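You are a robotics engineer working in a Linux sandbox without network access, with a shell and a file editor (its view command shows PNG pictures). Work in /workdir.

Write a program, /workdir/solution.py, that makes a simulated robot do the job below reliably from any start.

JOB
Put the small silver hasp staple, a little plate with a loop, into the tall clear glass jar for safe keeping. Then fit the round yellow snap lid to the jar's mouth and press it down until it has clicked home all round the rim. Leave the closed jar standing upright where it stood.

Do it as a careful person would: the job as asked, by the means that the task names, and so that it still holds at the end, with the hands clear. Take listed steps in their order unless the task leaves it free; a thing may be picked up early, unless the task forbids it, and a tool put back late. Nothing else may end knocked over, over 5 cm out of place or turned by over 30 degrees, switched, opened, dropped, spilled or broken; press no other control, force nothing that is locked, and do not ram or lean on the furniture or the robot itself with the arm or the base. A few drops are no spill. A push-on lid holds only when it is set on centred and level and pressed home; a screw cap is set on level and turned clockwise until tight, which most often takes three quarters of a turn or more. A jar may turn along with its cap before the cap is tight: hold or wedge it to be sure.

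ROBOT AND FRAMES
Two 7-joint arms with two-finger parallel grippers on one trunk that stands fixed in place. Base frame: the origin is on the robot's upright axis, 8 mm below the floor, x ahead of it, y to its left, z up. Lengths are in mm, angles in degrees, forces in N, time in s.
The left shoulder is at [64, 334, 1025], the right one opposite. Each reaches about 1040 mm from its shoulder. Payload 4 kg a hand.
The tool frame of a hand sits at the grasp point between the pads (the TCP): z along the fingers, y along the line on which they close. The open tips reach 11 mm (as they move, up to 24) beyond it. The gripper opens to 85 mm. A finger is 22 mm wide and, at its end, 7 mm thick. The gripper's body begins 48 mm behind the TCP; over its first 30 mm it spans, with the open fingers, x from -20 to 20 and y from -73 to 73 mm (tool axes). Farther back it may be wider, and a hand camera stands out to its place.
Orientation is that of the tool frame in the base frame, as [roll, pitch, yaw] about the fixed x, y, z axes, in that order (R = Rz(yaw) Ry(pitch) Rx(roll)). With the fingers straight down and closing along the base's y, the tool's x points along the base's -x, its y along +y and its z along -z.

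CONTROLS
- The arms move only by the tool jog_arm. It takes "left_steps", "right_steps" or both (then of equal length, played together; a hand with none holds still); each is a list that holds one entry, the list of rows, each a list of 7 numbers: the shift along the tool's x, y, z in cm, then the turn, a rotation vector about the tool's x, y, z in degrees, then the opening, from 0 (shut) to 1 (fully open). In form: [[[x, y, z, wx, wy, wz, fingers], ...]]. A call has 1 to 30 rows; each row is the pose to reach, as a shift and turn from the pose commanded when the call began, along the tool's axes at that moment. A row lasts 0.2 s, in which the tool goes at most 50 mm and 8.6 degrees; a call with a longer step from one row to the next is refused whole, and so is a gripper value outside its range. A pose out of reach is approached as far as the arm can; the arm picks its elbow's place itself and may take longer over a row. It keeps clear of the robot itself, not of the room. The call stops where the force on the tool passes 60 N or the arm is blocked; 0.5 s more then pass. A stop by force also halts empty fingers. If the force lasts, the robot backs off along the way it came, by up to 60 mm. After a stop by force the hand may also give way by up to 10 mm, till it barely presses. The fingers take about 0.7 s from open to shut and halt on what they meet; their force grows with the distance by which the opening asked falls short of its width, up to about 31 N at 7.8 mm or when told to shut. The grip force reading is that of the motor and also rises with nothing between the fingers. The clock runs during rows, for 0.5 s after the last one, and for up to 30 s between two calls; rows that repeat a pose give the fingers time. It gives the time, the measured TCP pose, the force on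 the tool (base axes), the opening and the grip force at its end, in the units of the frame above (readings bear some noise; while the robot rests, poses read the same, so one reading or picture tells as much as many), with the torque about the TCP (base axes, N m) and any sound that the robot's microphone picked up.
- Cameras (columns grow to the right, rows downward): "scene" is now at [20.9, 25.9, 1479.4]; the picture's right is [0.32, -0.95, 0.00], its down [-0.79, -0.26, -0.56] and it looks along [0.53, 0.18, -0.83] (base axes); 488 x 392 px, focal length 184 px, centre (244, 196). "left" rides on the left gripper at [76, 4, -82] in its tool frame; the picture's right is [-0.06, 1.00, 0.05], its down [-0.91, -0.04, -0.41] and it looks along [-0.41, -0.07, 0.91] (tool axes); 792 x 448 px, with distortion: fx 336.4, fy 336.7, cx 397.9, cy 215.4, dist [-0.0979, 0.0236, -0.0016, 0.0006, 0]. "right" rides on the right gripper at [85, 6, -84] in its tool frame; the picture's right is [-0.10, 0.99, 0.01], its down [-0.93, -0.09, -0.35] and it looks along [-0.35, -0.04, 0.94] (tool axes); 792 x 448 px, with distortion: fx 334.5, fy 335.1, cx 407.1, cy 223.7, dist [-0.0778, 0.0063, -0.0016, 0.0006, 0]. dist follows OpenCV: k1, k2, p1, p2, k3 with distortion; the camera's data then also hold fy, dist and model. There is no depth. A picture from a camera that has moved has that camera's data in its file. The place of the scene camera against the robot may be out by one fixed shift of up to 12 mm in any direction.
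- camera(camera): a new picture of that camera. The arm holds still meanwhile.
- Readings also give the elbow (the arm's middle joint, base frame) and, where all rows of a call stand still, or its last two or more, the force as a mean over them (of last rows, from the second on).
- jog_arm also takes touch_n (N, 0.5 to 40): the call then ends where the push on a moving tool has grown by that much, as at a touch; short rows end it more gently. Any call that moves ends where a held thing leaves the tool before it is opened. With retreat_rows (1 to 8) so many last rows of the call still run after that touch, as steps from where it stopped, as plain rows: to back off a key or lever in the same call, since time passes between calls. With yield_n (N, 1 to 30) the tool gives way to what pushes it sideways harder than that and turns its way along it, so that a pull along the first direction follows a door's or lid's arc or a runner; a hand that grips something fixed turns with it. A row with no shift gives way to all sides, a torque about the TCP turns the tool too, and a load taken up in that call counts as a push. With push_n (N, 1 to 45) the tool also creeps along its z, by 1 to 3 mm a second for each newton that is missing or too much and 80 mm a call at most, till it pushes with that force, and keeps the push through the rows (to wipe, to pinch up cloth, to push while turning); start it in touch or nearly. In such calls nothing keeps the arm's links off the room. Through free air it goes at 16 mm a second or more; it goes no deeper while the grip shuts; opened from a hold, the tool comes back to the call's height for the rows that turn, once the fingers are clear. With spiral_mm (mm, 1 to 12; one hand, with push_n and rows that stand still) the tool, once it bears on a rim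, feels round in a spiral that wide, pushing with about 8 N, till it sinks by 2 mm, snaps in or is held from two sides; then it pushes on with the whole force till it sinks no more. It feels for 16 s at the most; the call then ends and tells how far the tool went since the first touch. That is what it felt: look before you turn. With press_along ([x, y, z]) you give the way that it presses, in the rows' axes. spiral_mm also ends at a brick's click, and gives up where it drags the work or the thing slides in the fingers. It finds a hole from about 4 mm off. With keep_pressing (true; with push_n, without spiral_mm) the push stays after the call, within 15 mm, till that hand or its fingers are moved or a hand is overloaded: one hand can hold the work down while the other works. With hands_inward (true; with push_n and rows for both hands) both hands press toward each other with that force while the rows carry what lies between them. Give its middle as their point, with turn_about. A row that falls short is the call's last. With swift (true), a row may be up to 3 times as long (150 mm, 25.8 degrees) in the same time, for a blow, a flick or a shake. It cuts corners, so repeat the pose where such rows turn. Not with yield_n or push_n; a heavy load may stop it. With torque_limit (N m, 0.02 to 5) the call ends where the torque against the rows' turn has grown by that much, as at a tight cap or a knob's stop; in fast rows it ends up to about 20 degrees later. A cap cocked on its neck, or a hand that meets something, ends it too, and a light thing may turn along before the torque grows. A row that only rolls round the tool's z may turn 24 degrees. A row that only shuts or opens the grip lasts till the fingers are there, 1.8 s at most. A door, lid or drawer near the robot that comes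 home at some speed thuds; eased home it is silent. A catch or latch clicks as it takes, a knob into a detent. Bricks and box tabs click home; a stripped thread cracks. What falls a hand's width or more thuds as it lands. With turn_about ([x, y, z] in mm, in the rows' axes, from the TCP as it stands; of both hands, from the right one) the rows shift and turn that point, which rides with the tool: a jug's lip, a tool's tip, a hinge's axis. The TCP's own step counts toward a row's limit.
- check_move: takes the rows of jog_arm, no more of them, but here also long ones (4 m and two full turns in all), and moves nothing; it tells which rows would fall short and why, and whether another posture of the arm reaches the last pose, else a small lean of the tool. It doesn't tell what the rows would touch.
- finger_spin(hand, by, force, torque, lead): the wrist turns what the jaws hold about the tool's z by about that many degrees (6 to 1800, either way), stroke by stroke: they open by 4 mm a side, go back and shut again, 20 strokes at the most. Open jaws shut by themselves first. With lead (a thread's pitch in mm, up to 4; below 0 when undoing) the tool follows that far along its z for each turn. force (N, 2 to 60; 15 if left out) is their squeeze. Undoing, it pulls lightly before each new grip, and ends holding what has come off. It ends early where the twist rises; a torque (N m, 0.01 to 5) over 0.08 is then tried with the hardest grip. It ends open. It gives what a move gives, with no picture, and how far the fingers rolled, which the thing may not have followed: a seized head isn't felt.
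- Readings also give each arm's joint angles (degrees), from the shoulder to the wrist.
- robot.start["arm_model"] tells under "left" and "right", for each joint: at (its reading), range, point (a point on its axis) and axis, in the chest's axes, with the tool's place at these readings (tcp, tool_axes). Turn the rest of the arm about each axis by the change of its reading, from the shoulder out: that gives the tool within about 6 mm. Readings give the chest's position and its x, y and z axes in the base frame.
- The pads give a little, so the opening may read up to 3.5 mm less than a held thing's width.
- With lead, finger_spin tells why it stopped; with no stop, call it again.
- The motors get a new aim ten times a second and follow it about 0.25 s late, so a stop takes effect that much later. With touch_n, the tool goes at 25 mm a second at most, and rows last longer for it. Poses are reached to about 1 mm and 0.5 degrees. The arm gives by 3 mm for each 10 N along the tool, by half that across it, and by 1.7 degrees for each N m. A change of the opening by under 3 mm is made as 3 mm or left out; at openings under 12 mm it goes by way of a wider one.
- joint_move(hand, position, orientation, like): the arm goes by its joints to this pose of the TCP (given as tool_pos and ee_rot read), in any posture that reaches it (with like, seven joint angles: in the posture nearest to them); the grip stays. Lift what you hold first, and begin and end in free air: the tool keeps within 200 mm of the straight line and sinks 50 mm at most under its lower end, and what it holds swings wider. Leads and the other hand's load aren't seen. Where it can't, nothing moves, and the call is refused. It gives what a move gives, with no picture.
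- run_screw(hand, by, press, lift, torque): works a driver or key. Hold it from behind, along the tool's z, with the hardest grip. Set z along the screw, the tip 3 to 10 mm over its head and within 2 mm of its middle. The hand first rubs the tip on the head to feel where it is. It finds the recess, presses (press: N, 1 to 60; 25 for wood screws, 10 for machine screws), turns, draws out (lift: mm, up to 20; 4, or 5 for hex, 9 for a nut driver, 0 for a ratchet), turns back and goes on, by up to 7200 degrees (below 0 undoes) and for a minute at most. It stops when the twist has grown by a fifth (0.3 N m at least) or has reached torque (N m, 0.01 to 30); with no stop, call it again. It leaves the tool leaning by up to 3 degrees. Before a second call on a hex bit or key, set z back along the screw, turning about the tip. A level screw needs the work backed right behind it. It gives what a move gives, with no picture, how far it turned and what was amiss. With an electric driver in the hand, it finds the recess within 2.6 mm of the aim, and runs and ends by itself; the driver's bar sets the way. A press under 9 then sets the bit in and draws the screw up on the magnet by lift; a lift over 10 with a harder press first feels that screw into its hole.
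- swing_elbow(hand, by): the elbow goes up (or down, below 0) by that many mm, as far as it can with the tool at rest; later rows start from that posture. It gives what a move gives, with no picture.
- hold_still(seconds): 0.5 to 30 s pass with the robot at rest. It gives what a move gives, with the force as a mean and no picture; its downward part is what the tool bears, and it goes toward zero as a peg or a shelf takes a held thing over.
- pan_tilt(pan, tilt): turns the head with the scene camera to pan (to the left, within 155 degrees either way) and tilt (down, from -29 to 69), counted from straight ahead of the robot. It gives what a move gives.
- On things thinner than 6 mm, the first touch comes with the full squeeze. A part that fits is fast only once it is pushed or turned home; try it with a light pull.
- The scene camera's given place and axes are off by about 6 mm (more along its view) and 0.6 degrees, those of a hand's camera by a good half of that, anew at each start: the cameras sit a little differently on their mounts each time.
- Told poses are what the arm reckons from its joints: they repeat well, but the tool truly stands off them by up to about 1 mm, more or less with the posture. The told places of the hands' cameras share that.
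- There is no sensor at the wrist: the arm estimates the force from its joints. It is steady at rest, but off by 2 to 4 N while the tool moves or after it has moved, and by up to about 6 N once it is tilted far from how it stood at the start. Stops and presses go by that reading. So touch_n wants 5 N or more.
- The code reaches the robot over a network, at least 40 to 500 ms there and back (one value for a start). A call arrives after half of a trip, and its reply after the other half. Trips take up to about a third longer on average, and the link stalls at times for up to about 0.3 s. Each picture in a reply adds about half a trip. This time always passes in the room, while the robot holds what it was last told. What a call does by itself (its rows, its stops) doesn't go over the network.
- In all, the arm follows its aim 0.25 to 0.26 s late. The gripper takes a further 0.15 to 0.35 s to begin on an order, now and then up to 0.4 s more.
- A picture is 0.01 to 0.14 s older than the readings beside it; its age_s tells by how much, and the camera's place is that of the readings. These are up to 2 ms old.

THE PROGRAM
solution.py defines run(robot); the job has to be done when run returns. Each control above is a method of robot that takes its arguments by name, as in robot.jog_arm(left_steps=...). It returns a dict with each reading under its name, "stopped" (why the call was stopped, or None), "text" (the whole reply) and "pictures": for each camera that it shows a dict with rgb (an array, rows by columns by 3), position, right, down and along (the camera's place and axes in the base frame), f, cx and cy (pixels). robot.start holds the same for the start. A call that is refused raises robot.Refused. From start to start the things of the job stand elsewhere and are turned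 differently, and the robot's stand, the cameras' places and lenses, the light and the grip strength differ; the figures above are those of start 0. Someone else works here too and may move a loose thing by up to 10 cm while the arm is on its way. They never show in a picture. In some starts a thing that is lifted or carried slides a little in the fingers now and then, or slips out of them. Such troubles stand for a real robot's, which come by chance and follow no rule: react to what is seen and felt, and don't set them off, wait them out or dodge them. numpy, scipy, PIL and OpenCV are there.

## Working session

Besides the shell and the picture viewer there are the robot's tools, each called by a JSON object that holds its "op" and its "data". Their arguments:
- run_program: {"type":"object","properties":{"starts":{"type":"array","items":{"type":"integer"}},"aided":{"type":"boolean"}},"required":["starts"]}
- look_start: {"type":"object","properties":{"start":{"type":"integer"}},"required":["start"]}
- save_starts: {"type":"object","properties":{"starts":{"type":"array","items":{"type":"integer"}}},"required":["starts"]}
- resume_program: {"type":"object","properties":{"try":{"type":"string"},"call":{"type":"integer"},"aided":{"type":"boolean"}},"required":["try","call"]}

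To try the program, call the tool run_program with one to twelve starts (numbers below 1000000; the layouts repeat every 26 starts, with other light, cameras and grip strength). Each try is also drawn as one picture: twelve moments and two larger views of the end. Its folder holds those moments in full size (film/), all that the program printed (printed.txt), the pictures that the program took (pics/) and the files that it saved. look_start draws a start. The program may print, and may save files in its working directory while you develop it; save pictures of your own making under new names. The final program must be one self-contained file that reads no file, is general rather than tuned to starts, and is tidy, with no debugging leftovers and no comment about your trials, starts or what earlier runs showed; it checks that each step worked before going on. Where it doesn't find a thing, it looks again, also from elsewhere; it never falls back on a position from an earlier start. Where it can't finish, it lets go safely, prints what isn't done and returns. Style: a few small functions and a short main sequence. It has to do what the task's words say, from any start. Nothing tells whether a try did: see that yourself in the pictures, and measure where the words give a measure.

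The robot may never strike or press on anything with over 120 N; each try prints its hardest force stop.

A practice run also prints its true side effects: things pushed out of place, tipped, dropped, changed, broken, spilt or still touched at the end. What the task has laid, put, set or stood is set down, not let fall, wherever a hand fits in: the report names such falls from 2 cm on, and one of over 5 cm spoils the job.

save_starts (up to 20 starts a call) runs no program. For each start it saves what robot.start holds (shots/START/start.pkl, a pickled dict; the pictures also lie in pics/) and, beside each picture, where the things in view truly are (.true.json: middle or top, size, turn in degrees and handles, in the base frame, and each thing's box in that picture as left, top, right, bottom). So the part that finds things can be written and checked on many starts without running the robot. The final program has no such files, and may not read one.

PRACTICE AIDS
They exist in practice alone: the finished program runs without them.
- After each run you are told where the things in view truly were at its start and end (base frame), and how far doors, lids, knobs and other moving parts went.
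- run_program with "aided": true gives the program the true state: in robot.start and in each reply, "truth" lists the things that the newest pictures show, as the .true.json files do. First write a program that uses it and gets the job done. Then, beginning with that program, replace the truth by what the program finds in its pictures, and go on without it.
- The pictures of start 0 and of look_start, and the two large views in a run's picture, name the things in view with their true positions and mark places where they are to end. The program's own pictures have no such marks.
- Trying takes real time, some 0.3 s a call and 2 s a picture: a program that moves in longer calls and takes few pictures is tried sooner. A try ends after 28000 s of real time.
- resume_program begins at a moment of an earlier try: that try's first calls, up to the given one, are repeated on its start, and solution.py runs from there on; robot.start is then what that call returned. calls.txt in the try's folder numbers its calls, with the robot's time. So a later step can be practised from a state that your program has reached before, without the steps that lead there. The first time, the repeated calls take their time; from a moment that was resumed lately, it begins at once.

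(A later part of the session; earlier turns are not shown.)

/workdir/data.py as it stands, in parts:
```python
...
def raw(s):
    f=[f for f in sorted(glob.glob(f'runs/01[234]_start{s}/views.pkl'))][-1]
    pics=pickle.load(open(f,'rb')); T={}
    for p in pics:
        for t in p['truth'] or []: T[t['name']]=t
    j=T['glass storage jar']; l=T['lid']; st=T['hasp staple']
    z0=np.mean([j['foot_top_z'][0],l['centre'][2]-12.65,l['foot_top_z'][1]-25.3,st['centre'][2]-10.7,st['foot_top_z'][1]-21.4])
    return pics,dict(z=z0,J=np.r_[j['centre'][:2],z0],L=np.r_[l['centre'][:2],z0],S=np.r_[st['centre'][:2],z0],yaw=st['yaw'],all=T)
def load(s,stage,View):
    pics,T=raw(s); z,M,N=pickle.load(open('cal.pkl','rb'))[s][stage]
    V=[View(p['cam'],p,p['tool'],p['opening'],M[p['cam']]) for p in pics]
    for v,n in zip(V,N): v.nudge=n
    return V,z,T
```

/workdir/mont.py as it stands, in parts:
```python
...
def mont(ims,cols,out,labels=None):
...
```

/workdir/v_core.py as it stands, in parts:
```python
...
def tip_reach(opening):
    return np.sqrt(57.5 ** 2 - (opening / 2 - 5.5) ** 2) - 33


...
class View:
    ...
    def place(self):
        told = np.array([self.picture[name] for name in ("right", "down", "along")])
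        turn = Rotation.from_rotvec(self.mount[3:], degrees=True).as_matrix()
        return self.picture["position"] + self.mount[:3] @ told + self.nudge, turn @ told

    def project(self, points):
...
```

```bash
cd /workdir && ls && cat base.py lidlib.py
```

```text
base.py
cal.pkl
data.py
e1.py
e2.py
e3.py
e4.py
e5.py
e6.py
lidlib.py
mont.py
pics
runs
seepics.py
shots
solution.py
start0
t1.py
t2.py
t3.py
t4.py
t5.py
t6.py
tmp
v_core.py
v_find.py
v_staple.py
import numpy as np, pickle
from scipy.spatial.transform import Rotation as Rot
np.set_printoptions(precision=1,suppress=True,linewidth=200)
HANDS=('left','right'); SIDE={'left':1,'right':-1}
def unit(a): return np.array([np.cos(np.radians(a)),np.sin(np.radians(a)),0.])
UP=np.array([0,0,1.])
def att(h,t):
    c,s=np.cos(np.radians(t)),np.sin(np.radians(t))
    z=c*unit(h)-s*UP; x=s*unit(h)+c*UP
    return np.column_stack([x,np.cross(z,x),z])
def tip(w): return np.sqrt(57.5**2-(w/2-5.5)**2)-33
def stretch(h,p,R): return np.linalg.norm(p-310*R[:,2]-[64,334*SIDE[h],1025])
class Bot:
    def __init__(s,robot):
        s.r=robot; s.st=robot.start; s.op={h:min(85,robot.start[h+'_opening']) for h in HANDS}; s.T={}; s.note(s.st); s.pics=[]; s.verbose=True; s.aim={h:s.pose(h) for h in HANDS}
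    def note(s,rep):
        if 'left_tool_pos' in rep: s.st=rep
        for x in rep.get('truth') or []: s.T[x['name']]=x
        return rep
    def show(s,tag,hs,rep):
        if not s.verbose: return
        known=('clock','left_','right_','chest','head','left joints','right joints','stopped')
        print(tag,rep['stopped'],[l for l in rep['text'].split('\n') if not l.startswith(known)])
        for h in hs: print('    ',h,rep[h+'_tool_pos'],rep[h+'_ee_rot'],'F',rep[h+'_wrist_force'],'op',rep[h+'_opening'],rep[h+'_grasp_force'],np.round(rep[h+'_joint angles']).astype(int))
    def pose(s,h):
        return np.array(s.st[h+'_tool_pos']),Rot.from_euler('xyz',s.st[h+'_ee_rot'],degrees=True).as_matrix()
    def move(s,goals,op=None,step=40,hold=0,**kw):
        D={}
        for h,(p,R) in goals.items():
            p0,R0=s.aim[h]
            if op is not None: s.op[h]=op
            D[h]=np.r_[R0.T@(np.array(p)-p0)/10,Rot.from_matrix(R0.T@R).as_rotvec(degrees=True)]
        n=int(max(max(1,np.ceil(np.linalg.norm(d[:3])*10/step),np.ceil(np.linalg.norm(d[3:])/8)) for d in D.values()))
        n=min(n,30-hold)
        a={h+'_steps':[[[*(d*min(k,n)/n),s.op[h]/85] for k in range(1,n+1+hold)]] for h,d in D.items()}
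        rep=s.note(s.r.jog_arm(**a,**kw))
        for h in goals: s.aim[h]=s.pose(h) if rep['stopped'] or 'push_n' in kw else (np.array(goals[h][0],float),goals[h][1])
        s.show(f'move {[np.array(g[0]) for g in goals.values()]} {kw}',goals,rep)
        return rep
    def shift(s,hs,d,**kw):
        return s.move({h:(s.aim[h][0]+d,s.aim[h][1]) for h in hs},**kw)
    def jm(s,h,p,R):
        rep=s.note(s.r.joint_move(hand=h,position=list(map(float,p)),orientation=list(Rot.from_matrix(R).as_euler('xyz',degrees=True)),like=[0,10,0,80,0,50,0]))
        s.show('jm',[h],rep); s.aim[h]=(np.array(p,float),R)
    def cam(s,c,tag=''):
        rep=s.note(s.r.camera(camera=c)); p=dict(rep['pictures'][c]); p['cam']=c; p['tag']=tag; p['truth']=rep.get('truth')
        if c!='scene': p['tool']=s.pose(c); p['opening']=s.st[c+'_opening']
        s.pics.append(p); return p
def lid_pose(C,h,mid,spread,gap=0,w=60,t=45):
    hd=mid-SIDE[h]*spread; R=att(hd,t)
    return C-(np.sqrt(50**2-w*w/4))*unit(hd)+gap*unit(mid+90*SIDE[h])-R@[11,0,tip(w)],R
def corners(b):
    o=[]
    for h in HANDS:
        p,R=b.pose(h); w=b.st[h+'_opening']
        o+=[p+R@[11,s*w/2,tip(w)] for s in (-1,1)]
    return np.array(o)
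def held(b):
    P=corners(b); m=P.mean(0); Q=P-m
    c=np.linalg.lstsq(np.c_[2*Q[:,:2],np.ones(4)],(Q[:,:2]**2).sum(1),rcond=None)[0]
    s=np.linalg.lstsq(Q[:,:2],Q[:,2],rcond=None)[0]
    C=m+[c[0],c[1],s@c[:2]]
    return C,np.linalg.norm(P[:,:2]-C[:2],axis=1),np.degrees(s),P[:,2]
def rep(b):
    b.cam('right'); t=b.T['lid']; print('   >> lid',t['centre'],t['tilt'],'jar',b.T.get('glass storage jar',{}).get('centre'),'est',*held(b),'true r',np.linalg.norm(corners(b)[:,:2]-t['centre'][:2],axis=1))
```

```bash
cd /workdir && cat v_core.py v_find.py v_staple.py
```

```text
import cv2
import numpy as np
from scipy import ndimage
from scipy.optimize import least_squares
from scipy.spatial.transform import Rotation

HANDS = ("left", "right")
SIDE = {"left": 1, "right": -1}
UP = np.array([0.0, 0.0, 1.0])
WORK_MIDDLE, WORK_HALF = np.array([720.0, 0.0, 0.0]), (270, 560)


def unit(heading):
    angle = np.radians(heading)
    return np.stack([np.cos(angle), np.sin(angle), 0 * angle], -1)


def tip_reach(opening):
    return np.sqrt(57.5 ** 2 - (opening / 2 - 5.5) ** 2) - 33


def blur(image, sigma):
    return cv2.GaussianBlur(image, (0, 0), sigma)


def grid(middle, half, step):
    x, y = (np.arange(-(h // step), h // step + 1) * step for h in np.broadcast_to(half, 2))
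    return middle + np.stack(np.broadcast_arrays(x[:, None], y, 0.0), -1)


class View:
    def __init__(self, hand, picture, tool, opening, mount):
        self.hand, self.picture, self.mount, self.nudge = hand, picture, mount, np.zeros(3)
        self.colour = np.log(picture["rgb"].astype(np.float32) + 12)
        self.grey = self.colour.mean(2)
        self.free = np.zeros(self.grey.shape, np.float32)
        self.free[3:-3, 3:-3] = 1
        half, tip = opening / 2, tip_reach(opening)
        outline = [(14, half - 4, tip + 4), (14, half + 15, tip + 4), (14, half - 4, tip - 45),
                   (24, half + 38, tip - 45), (24, 76, -50), (24, 0, -50)]
        for side in (-1, 1):
            finger = np.array([(x * face, y * side, z) for x, y, z in outline for face in (-1, 1)])
            pixels = self.project(tool[0] + finger @ tool[1].T)
            cv2.fillConvexPoly(self.free, cv2.convexHull(pixels.astype(np.int32)), 0)

    def place(self):
        told = np.array([self.picture[name] for name in ("right", "down", "along")])
        turn = Rotation.from_rotvec(self.mount[3:], degrees=True).as_matrix()
        return self.picture["position"] + self.mount[:3] @ told + self.nudge, turn @ told

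    def project(self, points):
        eye, axes = self.place()
        x, y, z = np.moveaxis((points - eye) @ axes.T, -1, 0)
        x, y = x / np.maximum(z, 1), y / np.maximum(z, 1)
        lens = self.picture
        k1, k2, p1, p2, k3 = lens["dist"]
        r2 = np.minimum(x * x + y * y, 4)
        gain = 1 + r2 * (k1 + r2 * (k2 + r2 * k3)) + np.clip(2 * (p1 * y + p2 * x), -0.1, 0.1)
        return np.stack([lens["f"] * (x * gain + p2 * r2) + lens["cx"] + PIX,
                         lens["fy"] * (y * gain + p1 * r2) + lens["cy"] + PIX], -1)

    def sample(self, image, points):
        pixels = self.project(points).astype(np.float32)
        return (cv2.remap(image, pixels, None, cv2.INTER_LINEAR, borderMode=cv2.BORDER_REPLICATE),
                cv2.remap(self.free, pixels, None, cv2.INTER_NEAREST))

PIX = -0.5

def texture(view, points, sigma=0.7):
    flat, seen = view.sample(blur(view.grey, sigma), points)
    detail = blur(flat, 0.8) - blur(flat, 4)
    return detail / np.sqrt(blur(detail ** 2, 3) + 1e-5) * seen, seen


def rough_bench_height(views):
    def agreement(height):
        maps = np.array([texture(v, grid(WORK_MIDDLE + height * UP, WORK_HALF, 5), 2)[0] for v in views])
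        return (maps.sum(0) ** 2).sum() - (maps ** 2).sum()
    return max(np.arange(680.0, 900, 4), key=agreement)


def match_patches(views, height, step=1.5, half=13, reach=9):
    points = grid(WORK_MIDDLE + height * UP, WORK_HALF, step)
    maps, seen = zip(*(texture(v, points) for v in views))
    eyes = np.array([v.place()[0] for v in views])
    wide, pairs = half + reach, []
    for row in range(wide, len(points) - wide, 20):
        for col in range(wide, points.shape[1] - wide, 20):
            window = np.s_[row - wide:row + wide + 1, col - wide:col + wide + 1]
            order = [k for k in np.argsort(np.linalg.norm(eyes - points[row, col], axis=1)) if seen[k][window].all()]
            for n, a in enumerate(order[:2]):
                for b in order[n + 1:]:
                    fit = cv2.matchTemplate(maps[b][window], maps[a][window][reach:-reach, reach:-reach], cv2.TM_CCOEFF_NORMED)
                    i, j = np.unravel_index(fit.argmax(), fit.shape)
                    if fit[i, j] > 0.6 and 0 < min(i, j) and max(i, j) < 2 * reach:
                        shift = [i + vertex(*fit[i - 1:i + 2, j]) - reach, j + vertex(*fit[i, j - 1:j + 2]) - reach, 0]
                        pairs.append((a, b, points[row, col], points[row, col] + step * np.array(shift)))
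    return pairs


def vertex(before, peak, after):
    return 0.5 * (before - after) / (before - 2 * peak + after - 1e-9)


def calibrate(views, mounts, height, doubt):
    pairs = match_patches(views, height)
    which = np.array([p[:2] for p in pairs])
    places = lambda: [np.array(part)[which] for part in zip(*(v.place() for v in views))]
    eyes, axes = places()
    rays = np.einsum("npij,npj->npi", axes, np.array([p[2:] for p in pairs]) - eyes)
    rise = np.zeros(1)
    unknowns = [rise, *mounts.values(), *(v.nudge for v in views)]
    spread = np.r_[doubt, [2.5, 2.5, 3.5, 0.3, 0.3, 0.3] * 2, [0.4] * 3 * len(views)]

    def misfit(values):
        for unknown, part in zip(unknowns, np.split(values, np.cumsum([len(u) for u in unknowns]))):
            unknown[:] = part
        eyes, axes = places()
        ways = np.einsum("npij,npi->npj", axes, rays)
        hits = eyes + ways * (height + rise - eyes[..., 2:]) / ways[..., 2:]
        gaps = (hits[:, 0, :2] - hits[:, 1, :2]) / 0.5
        size = (gaps ** 2).sum(1, keepdims=True) + 1e-9
        return np.r_[(gaps * np.sqrt(np.log1p(size) / size)).ravel(), values / spread]

    r = misfit(least_squares(misfit, np.concatenate(unknowns), x_scale=spread, ftol=1e-4, max_nfev=40).x)
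    calibrate.info = (len(pairs), np.median(np.abs(r)) * .5)
    return height + rise[0]
from v_core import *

JAR_RADIUS, JAR_HEIGHT = 50.0, 164.0
LID_RADIUS, LID_HEIGHT, PLUG_HEIGHT = 49.5, 25.0, 9.5
BRIGHT, BLUE = np.float32([1, 1, 1]) / 3, np.float32([-0.6, -0.4, 1])


def bearing(way):
    return np.degrees(np.arctan2(way[..., 1], way[..., 0]))


def span(way):
    return np.hypot(way[..., 0], way[..., 1])


def jar_evidence(view, feet, band, radius=JAR_RADIUS):
    """How much darker the glass is than its background along both upright outlines."""
    way = view.place()[0] - feet
    swing = np.degrees(np.arccos(radius / np.maximum(span(way), radius)))
    axis = feet[:, None] + np.linspace(14, JAR_HEIGHT - 6, int(50 / band))[:, None] * UP
    total = weight = 0
    for side in (-1, 1):
        out = unit(bearing(way) + side * swing)[:, None]
        outer, seen = view.sample(view.grey, axis + (radius + band) * out)
        inner, also = view.sample(view.grey, axis + (radius - band) * out)
        seen = seen * also * (span(way) > radius + 15)[:, None]
        total += (np.clip(outer - inner, -0.2, 0.2) / 0.2 * seen).mean(1) / 2
        weight += seen.mean(1) / 2
    return total, weight


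def lid_evidence(view, feet, band):
    """How much yellower and brighter the lid is than what shows just beyond its edge."""
    out = unit(np.arange(0, 360, 5 * band))
    near = np.einsum("ni,ki->nk", view.place()[0] - feet, out) > LID_RADIUS
    axis = feet[:, None] + np.where(near, PLUG_HEIGHT, LID_HEIGHT - 1)[..., None] * UP
    yellow = view.colour @ (0.5 * BRIGHT - BLUE)
    outer, seen = view.sample(yellow, axis + (LID_RADIUS + band) * out)
    inner, also = view.sample(yellow, axis + (LID_RADIUS - band) * out)
    seen = seen * also
    return (np.tanh((inner - outer) / 0.25) * seen).mean(1), seen.mean(1)


def judge(views, evidence, spots, *more):
    parts = np.array_split(spots, len(spots) // 8000 + 1)
    total, weight = np.concatenate([np.sum([evidence(v, part, *more) for v in views], 0) for part in parts], 1)
    return total / (weight + 0.15 * len(views))


def find_round(views, evidence, middle, half):
    for step, band in ((5, 4), (1.5, 2), (0.3, 1)):
        spots = grid(middle, half, step).reshape(-1, 3)
        scores = judge(views, evidence, spots, band)
        middle, half = spots[scores.argmax()], 1.5 * step
        if band == 4: find_round.info = [scores.max(), scores[span(spots - middle) > 25].max()]
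        else: find_round.info.append(scores.max())
    return middle, scores.max()
from v_find import *
from collections import namedtuple
Staple = namedtuple("Staple", "score foot yaw lie")
# The plate's half width along the jaws, its other half width, its slope and the height of its middle.
STAPLE_LIES = ((15, 11, 0, 1.5), (11, 15, 53, 13), (15, 11, 80, 11))


def metal_glints(views, middle, half, count=4):
    """Small spots that are bluer than their surroundings and change their shine from view to view."""
    points = grid(middle + 3 * UP, np.add(half, 20), 2)
    details, seen = [], []
    for view in views:
        flat, free = view.sample(view.colour @ np.c_[BRIGHT, BLUE], points)
        coarse = ndimage.median_filter(blur(flat, 1)[1::3, 1::3], (11, 11, 1))
        details.append(flat - cv2.resize(coarse, flat.shape[1::-1]))
        seen.append(cv2.erode(free, np.ones((9, 9)))[..., None])
    details, seen = np.array(details), np.array(seen)
    mean = (details * seen).sum(0) / (seen.sum(0) + 1e-6)
    change = (abs(details - mean) * seen).sum(0) / (seen.sum(0) + 0.5)
    metal = np.sqrt(np.clip(mean[..., 1], 0, 0.2) * np.minimum(change[..., 0] + 0.2 * abs(mean[..., 0]), 0.3))
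    blob = blur(metal, 3) - 1.5 * blur(metal, 12)
    peaks = blob == ndimage.maximum_filter(blob, 21)
    order = np.argsort(-blob[peaks])[:count]
    metal_glints.info = blob[peaks][order]
    return points[peaks][order] - 3 * UP


def plate_evidence(view, poses, lie, band):
    """How clearly all four edges of the staple's plate show, for poses given as x, y, z, yaw."""
    across, along, slope, height = lie
    first = unit(poses[:, 3])
    second = unit(poses[:, 3] + 90) * np.cos(np.radians(slope)) + UP * np.sin(np.radians(slope))
    image = view.colour @ np.c_[BRIGHT / 0.15, BLUE / 0.08]
    scores, seen = [], 1
    for out, reach, way, length in ((first, across, second, along), (second, along, first, across)):
        line = (poses[:, :3] + height * UP)[:, None] + np.linspace(3 - length, length - 3, 8)[:, None] * way[:, None]
        for side in (-1, 1):
            outer, free = view.sample(image, line + side * (reach + band) * out[:, None])
            step = view.sample(image, line + side * (reach - band) * out[:, None])[0] - outer
            halves = np.tanh(step).reshape(-1, 2, 4, 2).mean(2)
            scores.append((abs(halves[..., 0]) + halves[..., 1]) / 2)
            seen = seen * free.mean(1)
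    return np.sort(np.hstack(scores), 1)[:, :6].mean(1) * seen, seen


def fit_plate(views, foot, lie):
    yaws, half = np.arange(0, 360 if lie[2] else 180, 12), 10
    for step, band in ((2, 2.5), (0.7, 1.5)):
        poses = np.array([[*spot, yaw] for spot in grid(foot, half, step).reshape(-1, 3) for yaw in yaws])
        scores = judge(views, plate_evidence, poses, lie, band)
        best = poses[scores.argmax()]
        foot, yaws, half = best[:3], best[3] + np.arange(-9, 10, 3), 2.2
    return Staple(scores.max(), foot, best[3], lie)
```

```bash
cd /workdir && cat data.py seepics.py mont.py t6.py; cat e6.py; cat e5.py
```

```text
import pickle,glob,time,sys
import numpy as np
np.set_printoptions(precision=2,suppress=True,linewidth=200)
def raw(s):
    f=[f for f in sorted(glob.glob(f'runs/01[234]_start{s}/views.pkl'))][-1]
    pics=pickle.load(open(f,'rb')); T={}
    for p in pics:
        for t in p['truth'] or []: T[t['name']]=t
    j=T['glass storage jar']; l=T['lid']; st=T['hasp staple']
    z0=np.mean([j['foot_top_z'][0],l['centre'][2]-12.65,l['foot_top_z'][1]-25.3,st['centre'][2]-10.7,st['foot_top_z'][1]-21.4])
    return pics,dict(z=z0,J=np.r_[j['centre'][:2],z0],L=np.r_[l['centre'][:2],z0],S=np.r_[st['centre'][:2],z0],yaw=st['yaw'],all=T)
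def load(s,stage,View):
    pics,T=raw(s); z,M,N=pickle.load(open('cal.pkl','rb'))[s][stage]
    V=[View(p['cam'],p,p['tool'],p['opening'],M[p['cam']]) for p in pics]
    for v,n in zip(V,N): v.nudge=n
    return V,z,T
from mont import *
import glob,os
d=sys.argv[1]; a=int(sys.argv[2]) if len(sys.argv)>2 else 3; n=int(sys.argv[3]) if len(sys.argv)>3 else 12
k=float(sys.argv[4]) if len(sys.argv)>4 else 0.66
fs=sorted(glob.glob(d+'/pics/*.png'))[a:][:n]
mont([cv2.resize(cv2.imread(f),None,fx=k,fy=k,interpolation=cv2.INTER_AREA) for f in fs],int(round(2/k)),'tmp/a.png',[os.path.basename(f) for f in fs])
import sys,cv2,numpy as np
def mont(ims,cols,out,labels=None):
    h=max(i.shape[0] for i in ims); w=max(i.shape[1] for i in ims)
    rows=(len(ims)+cols-1)//cols
    M=np.zeros((rows*h,cols*w,3),np.uint8)
    for k,i in enumerate(ims):
        i=i.copy()
        if i.ndim==2: i=cv2.cvtColor(i,cv2.COLOR_GRAY2BGR)
        if labels: cv2.putText(i,str(labels[k]),(4,16),0,0.55,(0,255,0),1)
        M[k//cols*h:k//cols*h+i.shape[0],k%cols*w:k%cols*w+i.shape[1]]=i
    cv2.imwrite(out,M)
from data import *
from v_staple import *
for s in range(26):
    V,z,T=load(s,0,View); t0=time.time()
    G=metal_glints(V[:6],WORK_MIDDLE+z*UP,WORK_HALF); g=metal_glints.info
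    F=[[fit_plate(V[:6],p,l) for l in STAPLE_LIES] for p in G]
    b=F[0][0]
    n=fit_plate(V[10:11],b.foot,b.lie)
    rnd=max(fit_plate(V[10:11],b.foot+45*unit(a),b.lie).score for a in range(0,360,45))
    print(s,(g[:2]*100).round(),(b.foot-T['S'])[:2].round(1),round((b.yaw-T['yaw']+90)%180-90),np.array([f.score for f in F[0]]),'others',np.max([[f.score for f in r] for r in F[1:]],0),'near',round(n.score,2),(n.foot-T['S'])[:2].round(1),round(rnd,2),round(time.time()-t0))
SURVEY=[dict(left=([520,310,1090],-5,38),right=([520,-230,1090],10,38)),
        dict(left=([610,110,1070],20,48),right=([680,-370,1050],70,32)),
        dict(left=([680,450,1050],-70,32),right=([610,-20,1070],-20,48))]
def run(robot):
    b=Bot(robot); b.verbose=False
    def go(G,tag):
        r=b.move(G)
        if r['stopped']: print(tag,r['stopped'])
        for h in G: b.cam(h,tag)
    for k,S in enumerate(SURVEY):
        G={h:(p,att(a,t)) for h,(p,a,t) in S.items()}
        if k==0:
            for h in HANDS: b.jm(h,*G[h])
        go(G,'survey')
    z0=b.T['lid']['foot_top_z'][0]
    L,S,J=[np.r_[b.T[n]['centre'][:2],z0] for n in ('lid','hasp staple','glass storage jar')]
    print(L)
    mid=np.degrees(np.arctan2(J[1],J[0]))*.3
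    go({h:(J+UP*210-150*unit(mid-SIDE[h]*55),att(mid-SIDE[h]*55,25)) for h in HANDS},'jar')
    go({h:lid_pose(J+UP*230,h,mid,62,5) for h in HANDS},'jartop')
    a=np.degrees(np.arctan2(S[1]-334,S[0]-64)); c=np.degrees(np.arctan2(L[1]+334,L[0]-64))
    go(dict(left=(S+UP*220-90*unit(a),att(a,48)),right=(L+UP*220-110*unit(c+30),att(c+30,45))),'near')
    pickle.dump(b.pics,open('views.pkl','wb'))
    robot.pan_tilt(pan=150,tilt=0)
    b.move({h:([400,400*SIDE[h],1200],att(110*SIDE[h],30)) for h in HANDS})
def run(robot):
    b=Bot(robot); b.op={h:60 for h in HANDS}; b.verbose=False
    J=np.array([737,-33,774.4])
    b.aim={h:lid_pose(J+UP*190,h,3,68,-12) for h in HANDS}
    for OFF in ([1.5,0,0],[-1.5,0,0],[0,2.5,0],[-2.5,0,0],[2.5,0,0],[0,-4,0],[4,0,0],[-4,0,0],[4,4,0]):
        for i in range(3):
            C,r,s,z=held(b); d=J+OFF+UP*187-C
            b.move({h:(b.aim[h][0]+d+.7*UP*(z.mean()-z[2*k:2*k+2].mean()),b.aim[h][1]) for k,h in enumerate(HANDS)},hold=1)
        print(OFF,'before',held(b)[0]-J,held(b)[2],b.st['left_wrist_force'],b.st['right_wrist_force'])
        for dz in (10,6):
            r=b.shift(HANDS,-dz*UP,step=2,hold=2)
            b.cam('scene');t=b.T.get('lid',{}); j=b.T['glass storage jar']
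            print('     ',held(b)[0]-J,held(b)[2],b.st['left_wrist_force'],b.st['right_wrist_force'],r['stopped'],t.get('centre'),t.get('tilt'),j['centre'],j['tilt'])
        b.shift(HANDS,18*UP,step=4)
        b.cam('right'); print('    ',b.T['lid']['centre'],b.T['lid']['tilt'],held(b)[0]);J[:2]=b.T['glass storage jar']['centre'][:2]
```

```bash
cd /workdir && cat e1.py e2.py e3.py e4.py; ls runs; python3 -c "
import pickle
s=pickle.load(open('shots/0/start.pkl','rb'))
print(s.keys()); print(s['arm_model']); print(s['text'])
"; nproc
```

```text
def lid_pose(C,h,mid,spread,gap=0,w=60,t=45):
    hd=mid-SIDE[h]*spread; R=att(hd,t)
    return C-(np.sqrt(50**2-w*w/4)+gap)*unit(hd)-R@[11,0,tip(w)],R
def run(robot):
    b=Bot(robot)
    b.jm('left',[600,280,1100],att(0,50)); b.jm('right',[600,-220,1100],att(0,50))
    b.cam('left');b.cam('right')
    J=np.array(b.T['glass storage jar']['centre']); S=np.array(b.T['hasp staple']['centre']); L=np.array(b.T['lid']['centre'])
    z0=b.T['lid']['foot_top_z'][0]; J[2]=S[2]=L[2]=z0
    yaw=b.T['hasp staple']['yaw']; hd=yaw%180-90
    R=att(hd,65); g=S+UP*12-R@[0,0,23]
    b.move({'left':(g+UP*60,R)},op=30); b.cam('left')
    b.move({'left':(g,R)},step=15); b.cam('left')
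    b.shift(['left'],0,op=0,hold=2); b.cam('left')
    b.shift(['left'],UP*230); b.cam('left')
    R=att(-28,65); g=J+UP*200-R@[0,0,23]
    b.move({'left':(g+15*unit(-28),R)}); b.cam('left')
    b.move({'right':(J+UP*130-unit(60)*260,att(60,0))}); b.cam('right')
    b.shift(['left'],-UP*140,step=5,touch_n=6); b.cam('left'); b.cam('right')
    b.shift(['left'],UP*12); 
    b.shift(['left'],0,op=14,hold=2); b.cam('left'); b.cam('right')
    b.shift(['left'],UP*150); b.cam('left')
    b.move({h:lid_pose(L+UP*260,h,0,65,15) for h in HANDS},op=60)
def run(robot):
    b=Bot(robot); b.op={h:60 for h in HANDS}
    J=np.array([737,-33,774.4]); L=np.array([719,-252,774.4])
    b.move({h:lid_pose(L+UP*260,h,15,68,15) for h in HANDS})
    b.move({h:lid_pose(L+UP*40,h,15,68,15) for h in HANDS})
    b.move({h:lid_pose(L+UP*18,h,15,68,15) for h in HANDS},step=10)
    for g in (0,-4,-8,-12):
        b.move({h:lid_pose(L+UP*18,h,15,68,g) for h in HANDS},step=5,hold=2); rep(b)
    b.shift(HANDS,UP*40,step=10); rep(b)
    b.shift(HANDS,UP*160,step=15); rep(b)
    b.move({h:lid_pose(J+UP*218,h,3,68,-12) for h in HANDS},step=15); rep(b)
    b.move({h:lid_pose(J+UP*190,h,3,68,-12) for h in HANDS},step=15); rep(b)
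OFF=np.array([0,0,0])
def run(robot):
    b=Bot(robot); b.op={h:60 for h in HANDS}
    J=np.array([737,-33,774.4])
    b.aim={h:lid_pose(J+UP*190,h,3,68,-12) for h in HANDS}
    for i in range(3):
        C,r,s,z=held(b); d=J+OFF+UP*187-C
        b.move({h:(b.aim[h][0]+d+UP*(z.mean()-z[2*k:2*k+2].mean()),b.aim[h][1]) for k,h in enumerate(HANDS)},hold=1); rep(b)
    for i in range(5):
        b.shift(HANDS,-4*UP,hold=1); rep(b)
    b.move({h:(b.pose(h)[0]+3*unit(3+90*SIDE[h]),b.aim[h][1]) for h in HANDS},step=4); rep(b)
    b.move({h:(b.pose(h)[0]+12*unit(3+90*SIDE[h]),b.aim[h][1]) for h in HANDS},step=4); rep(b)
    b.shift(HANDS,50*UP)
    b.move({'right':(J+UP*220-unit(60)*180,att(60,20))})
    b.move({'right':(J+UP*100-unit(60)*130,att(60,0))}); rep(b)
    R=att(-28,55); p=J+UP*183-R@[-11,0,24]
    b.move({'left':(p+UP*30,R)},op=0,hold=2); rep(b)
    b.move({'left':(p-UP*20,R)},step=4,touch_n=6); rep(b)
    for i in range(9):
        b.shift(['left'],-4*UP,hold=2); rep(b)
    b.shift(['left'],70*UP); rep(b)
def run(robot):
    b=Bot(robot); b.op={'left':0,'right':60}; b.verbose=False
    J=np.array([737,-33,774.4])
    R=att(-28,60)
    for off in [0*UP]+[32*unit(a) for a in (0,90,180,270)]:
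        p=J+off+UP*180-R@[-11,0,24]
        b.move({'left':(p+UP*15,R)})
        r=b.move({'left':(p-UP*20,R)},step=4,touch_n=6); z0=r['left_tool_pos'][2]-p[2]
        r=b.shift(['left'],0*UP,hold=14,push_n=43,press_along=list(R.T@-UP))
        q,Rm=b.pose('left')
        b.cam('right')
        print(off,round(z0,1),q+Rm@[-11,0,24]-J,r['left_wrist_force'],r['stopped'],r.get('heard'),b.T['lid']['centre'],b.T['lid']['tilt'],b.T['lid']['foot_top_z'],b.T['glass storage jar']['centre'],b.T['glass storage jar']['tilt'])
        r=b.note(robot.hold_still(seconds=.5)); print('  after',r['left_wrist_force'])
        r=b.shift(['left'],50*UP); print('  up',r['left_tool_pos'][2]-q[2]); b.aim['left']=b.pose('left')
    b.cam('right'); print(b.T['lid'],b.T['glass storage jar'])
003_start1
004_start1
005_start1
006_start1
007_start1
008_start1
009_start1
010_start1
011_start0
011_start1
011_start2
012_start0
012_start1
012_start10
012_start11
012_start2
012_start3
012_start4
012_start5
012_start6
012_start7
012_start8
012_start9
013_start12
013_start13
013_start14
013_start15
013_start16
013_start17
013_start18
013_start19
013_start20
013_start21
013_start22
013_start23
014_start24
014_start25
dict_keys(['stopped', 'text', 'clock', 'left_tool_pos', 'left_ee_rot', 'left_wrist_force', 'left_moment', 'left_opening', 'left_grasp_force', 'left_joint angles', 'left_elbow', 'right_tool_pos', 'right_ee_rot', 'right_wrist_force', 'right_moment', 'right_opening', 'right_grasp_force', 'right_joint angles', 'right_elbow', 'chest position', 'chest axes', 'head pan, tilt', 'pictures', 'arm_model'])
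{'left': {'at': [44.88, -3.56, 17.56, 78.5, 1.12, 104.91, 152.96], 'range': [[-175.0, 175.0], [-126.0, 126.0], [-175.0, 175.0], [2.0, 145.0], [-175.0, 175.0], [-117.0, 117.0], [-175.0, 175.0]], 'point': [[60.0, 330.0, -128.4], [63.8, 333.8, 0.0], [59.0, 347.5, 210.0], [46.9, 351.1, 420.1], [223.3, 253.8, 473.7], [314.4, 207.0, 501.0], [314.3, 207.0, 333.5]], 'axis': [[0.0, 0.0, -1.0], [0.7056, 0.7086, 0.0], [-0.0439, 0.0438, 0.9981], [0.4593, 0.8881, -0.0187], [0.8606, -0.4396, 0.257], [0.4549, 0.8906, 0.0002], [-0.0003, 0.0003, -1.0]], 'slides': [False, False, False, False, False, False, False], 'tcp': [314.2, 207.0, 191.5], 'tool_axes': [[-1.0, 0.0003, 0.0003], [0.0003, 1.0, 0.0003], [-0.0003, 0.0003, -1.0]]}, 'right': {'at': [36.86, 11.01, -2.29, 76.42, 0.44, 92.61, 140.93], 'range': [[-175.0, 175.0], [-126.0, 126.0], [-175.0, 175.0], [2.0, 145.0], [-175.0, 175.0], [-117.0, 117.0], [-175.0, 175.0]], 'point': [[60.0, -330.0, -128.4], [63.2, -334.3, 0.0], [99.2, -315.3, 206.5], [127.3, -286.2, 413.1], [284.9, -150.0, 422.5], [367.0, -83.1, 427.3], [366.8, -83.1, 259.8]], 'axis': [[0.0, 0.0, 1.0], [-0.5998, 0.8001, 0.0], [-0.1529, -0.1146, -0.9816], [-0.6308, 0.7759, 0.0076], [-0.7754, -0.6299, -0.045], [-0.6305, 0.7762, 0.0], [0.0004, 0.0004, 1.0]], 'slides': [False, False, False, False, False, False, False], 'tcp': [366.7, -83.1, 117.8], 'tool_axes': [[-1.0, -0.0003, 0.0004], [-0.0003, 1.0, -0.0004], [-0.0004, -0.0004, -1.0]]}}
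clock: 0.0
left_tool_pos: [314.4, 207.0, 1216.1]
left_ee_rot: [-180.0, 0.0, 180.0]
left_wrist_force: [0.0, 0.0, 0.0]
left_moment: [0.0, 0.0, 0.0]
left_opening: 85.1
left_grasp_force: 0.2
left_joint angles: [44.9, -3.6, 17.6, 78.5, 1.1, 104.9, 153.0]
left_elbow: [47.0, 351.0, 1444.9]
right_tool_pos: [366.8, -83.3, 1142.6]
right_ee_rot: [-180.0, 0.0, -180.0]
right_wrist_force: [0.0, 0.0, 0.0]
right_moment: [0.0, 0.0, 0.0]
right_opening: 85.1
right_grasp_force: 0.0
right_joint angles: [36.9, 11.0, -2.3, 76.4, 0.4, 92.6, 140.9]
right_elbow: [127.1, -285.9, 1437.8]
chest position: [0.1, 0.1, 1024.9]
chest axes: [[1.0, -0.0002, 0.0], [0.0002, 1.0, 0.0], [0.0, 0.0, 1.0]]
head pan, tilt: [18.6, 55.9]
2
```

View /workdir/start0/pics/000_scene.png

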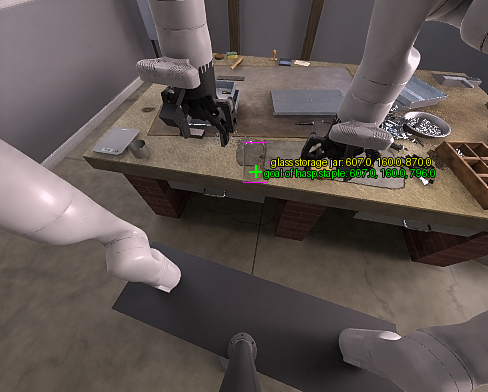

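```bash
cd /workdir && cat > t7.py <<'E'
from data import *
from v_staple import *
from mont import mont
def hand_balls(opening):
    half,tip=opening/2,tip_reach(opening)
    pairs=[(0,half+3,tip-9,12),(0,half+8,tip-30,15),(0,half+22,tip-50,17),(0,half/4+45,-65,20),(88,38,-92,22),(88,12,-92,22),(55,0,-110,25),(-35,0,-82,24)]
    pairs+=[(0,0,z,47) for z in range(-115,-320,-40)]
    return np.array([(x,y*s,z,r) for x,y,z,r in pairs for s in (-1,1)])
ims=[]
for s in (1,5):
  V,z,T=load(s,0,View); P,_=raw(s)
  for k in (3,4,6,7,8,9):
    v=V[k]; o=P[k^1]; im=v.picture['rgb'][...,::-1].copy()
    B=hand_balls(o['opening']); C=o['tool'][0]+B[:,:3]@o['tool'][1].T
    d=(C-v.place()[0])@v.place()[1][2]
    for p,r,dd in zip(v.project(C),B[:,3],d):
        if dd>20: cv2.circle(im,tuple(int(x) for x in p),int(r*v.picture['f']/dd),(0,255,0),1)
    if s==1: ims.append(im)
mont(ims,2,'tmp/a.png')
E
python3 t7.py
```

```text
(no output)
```

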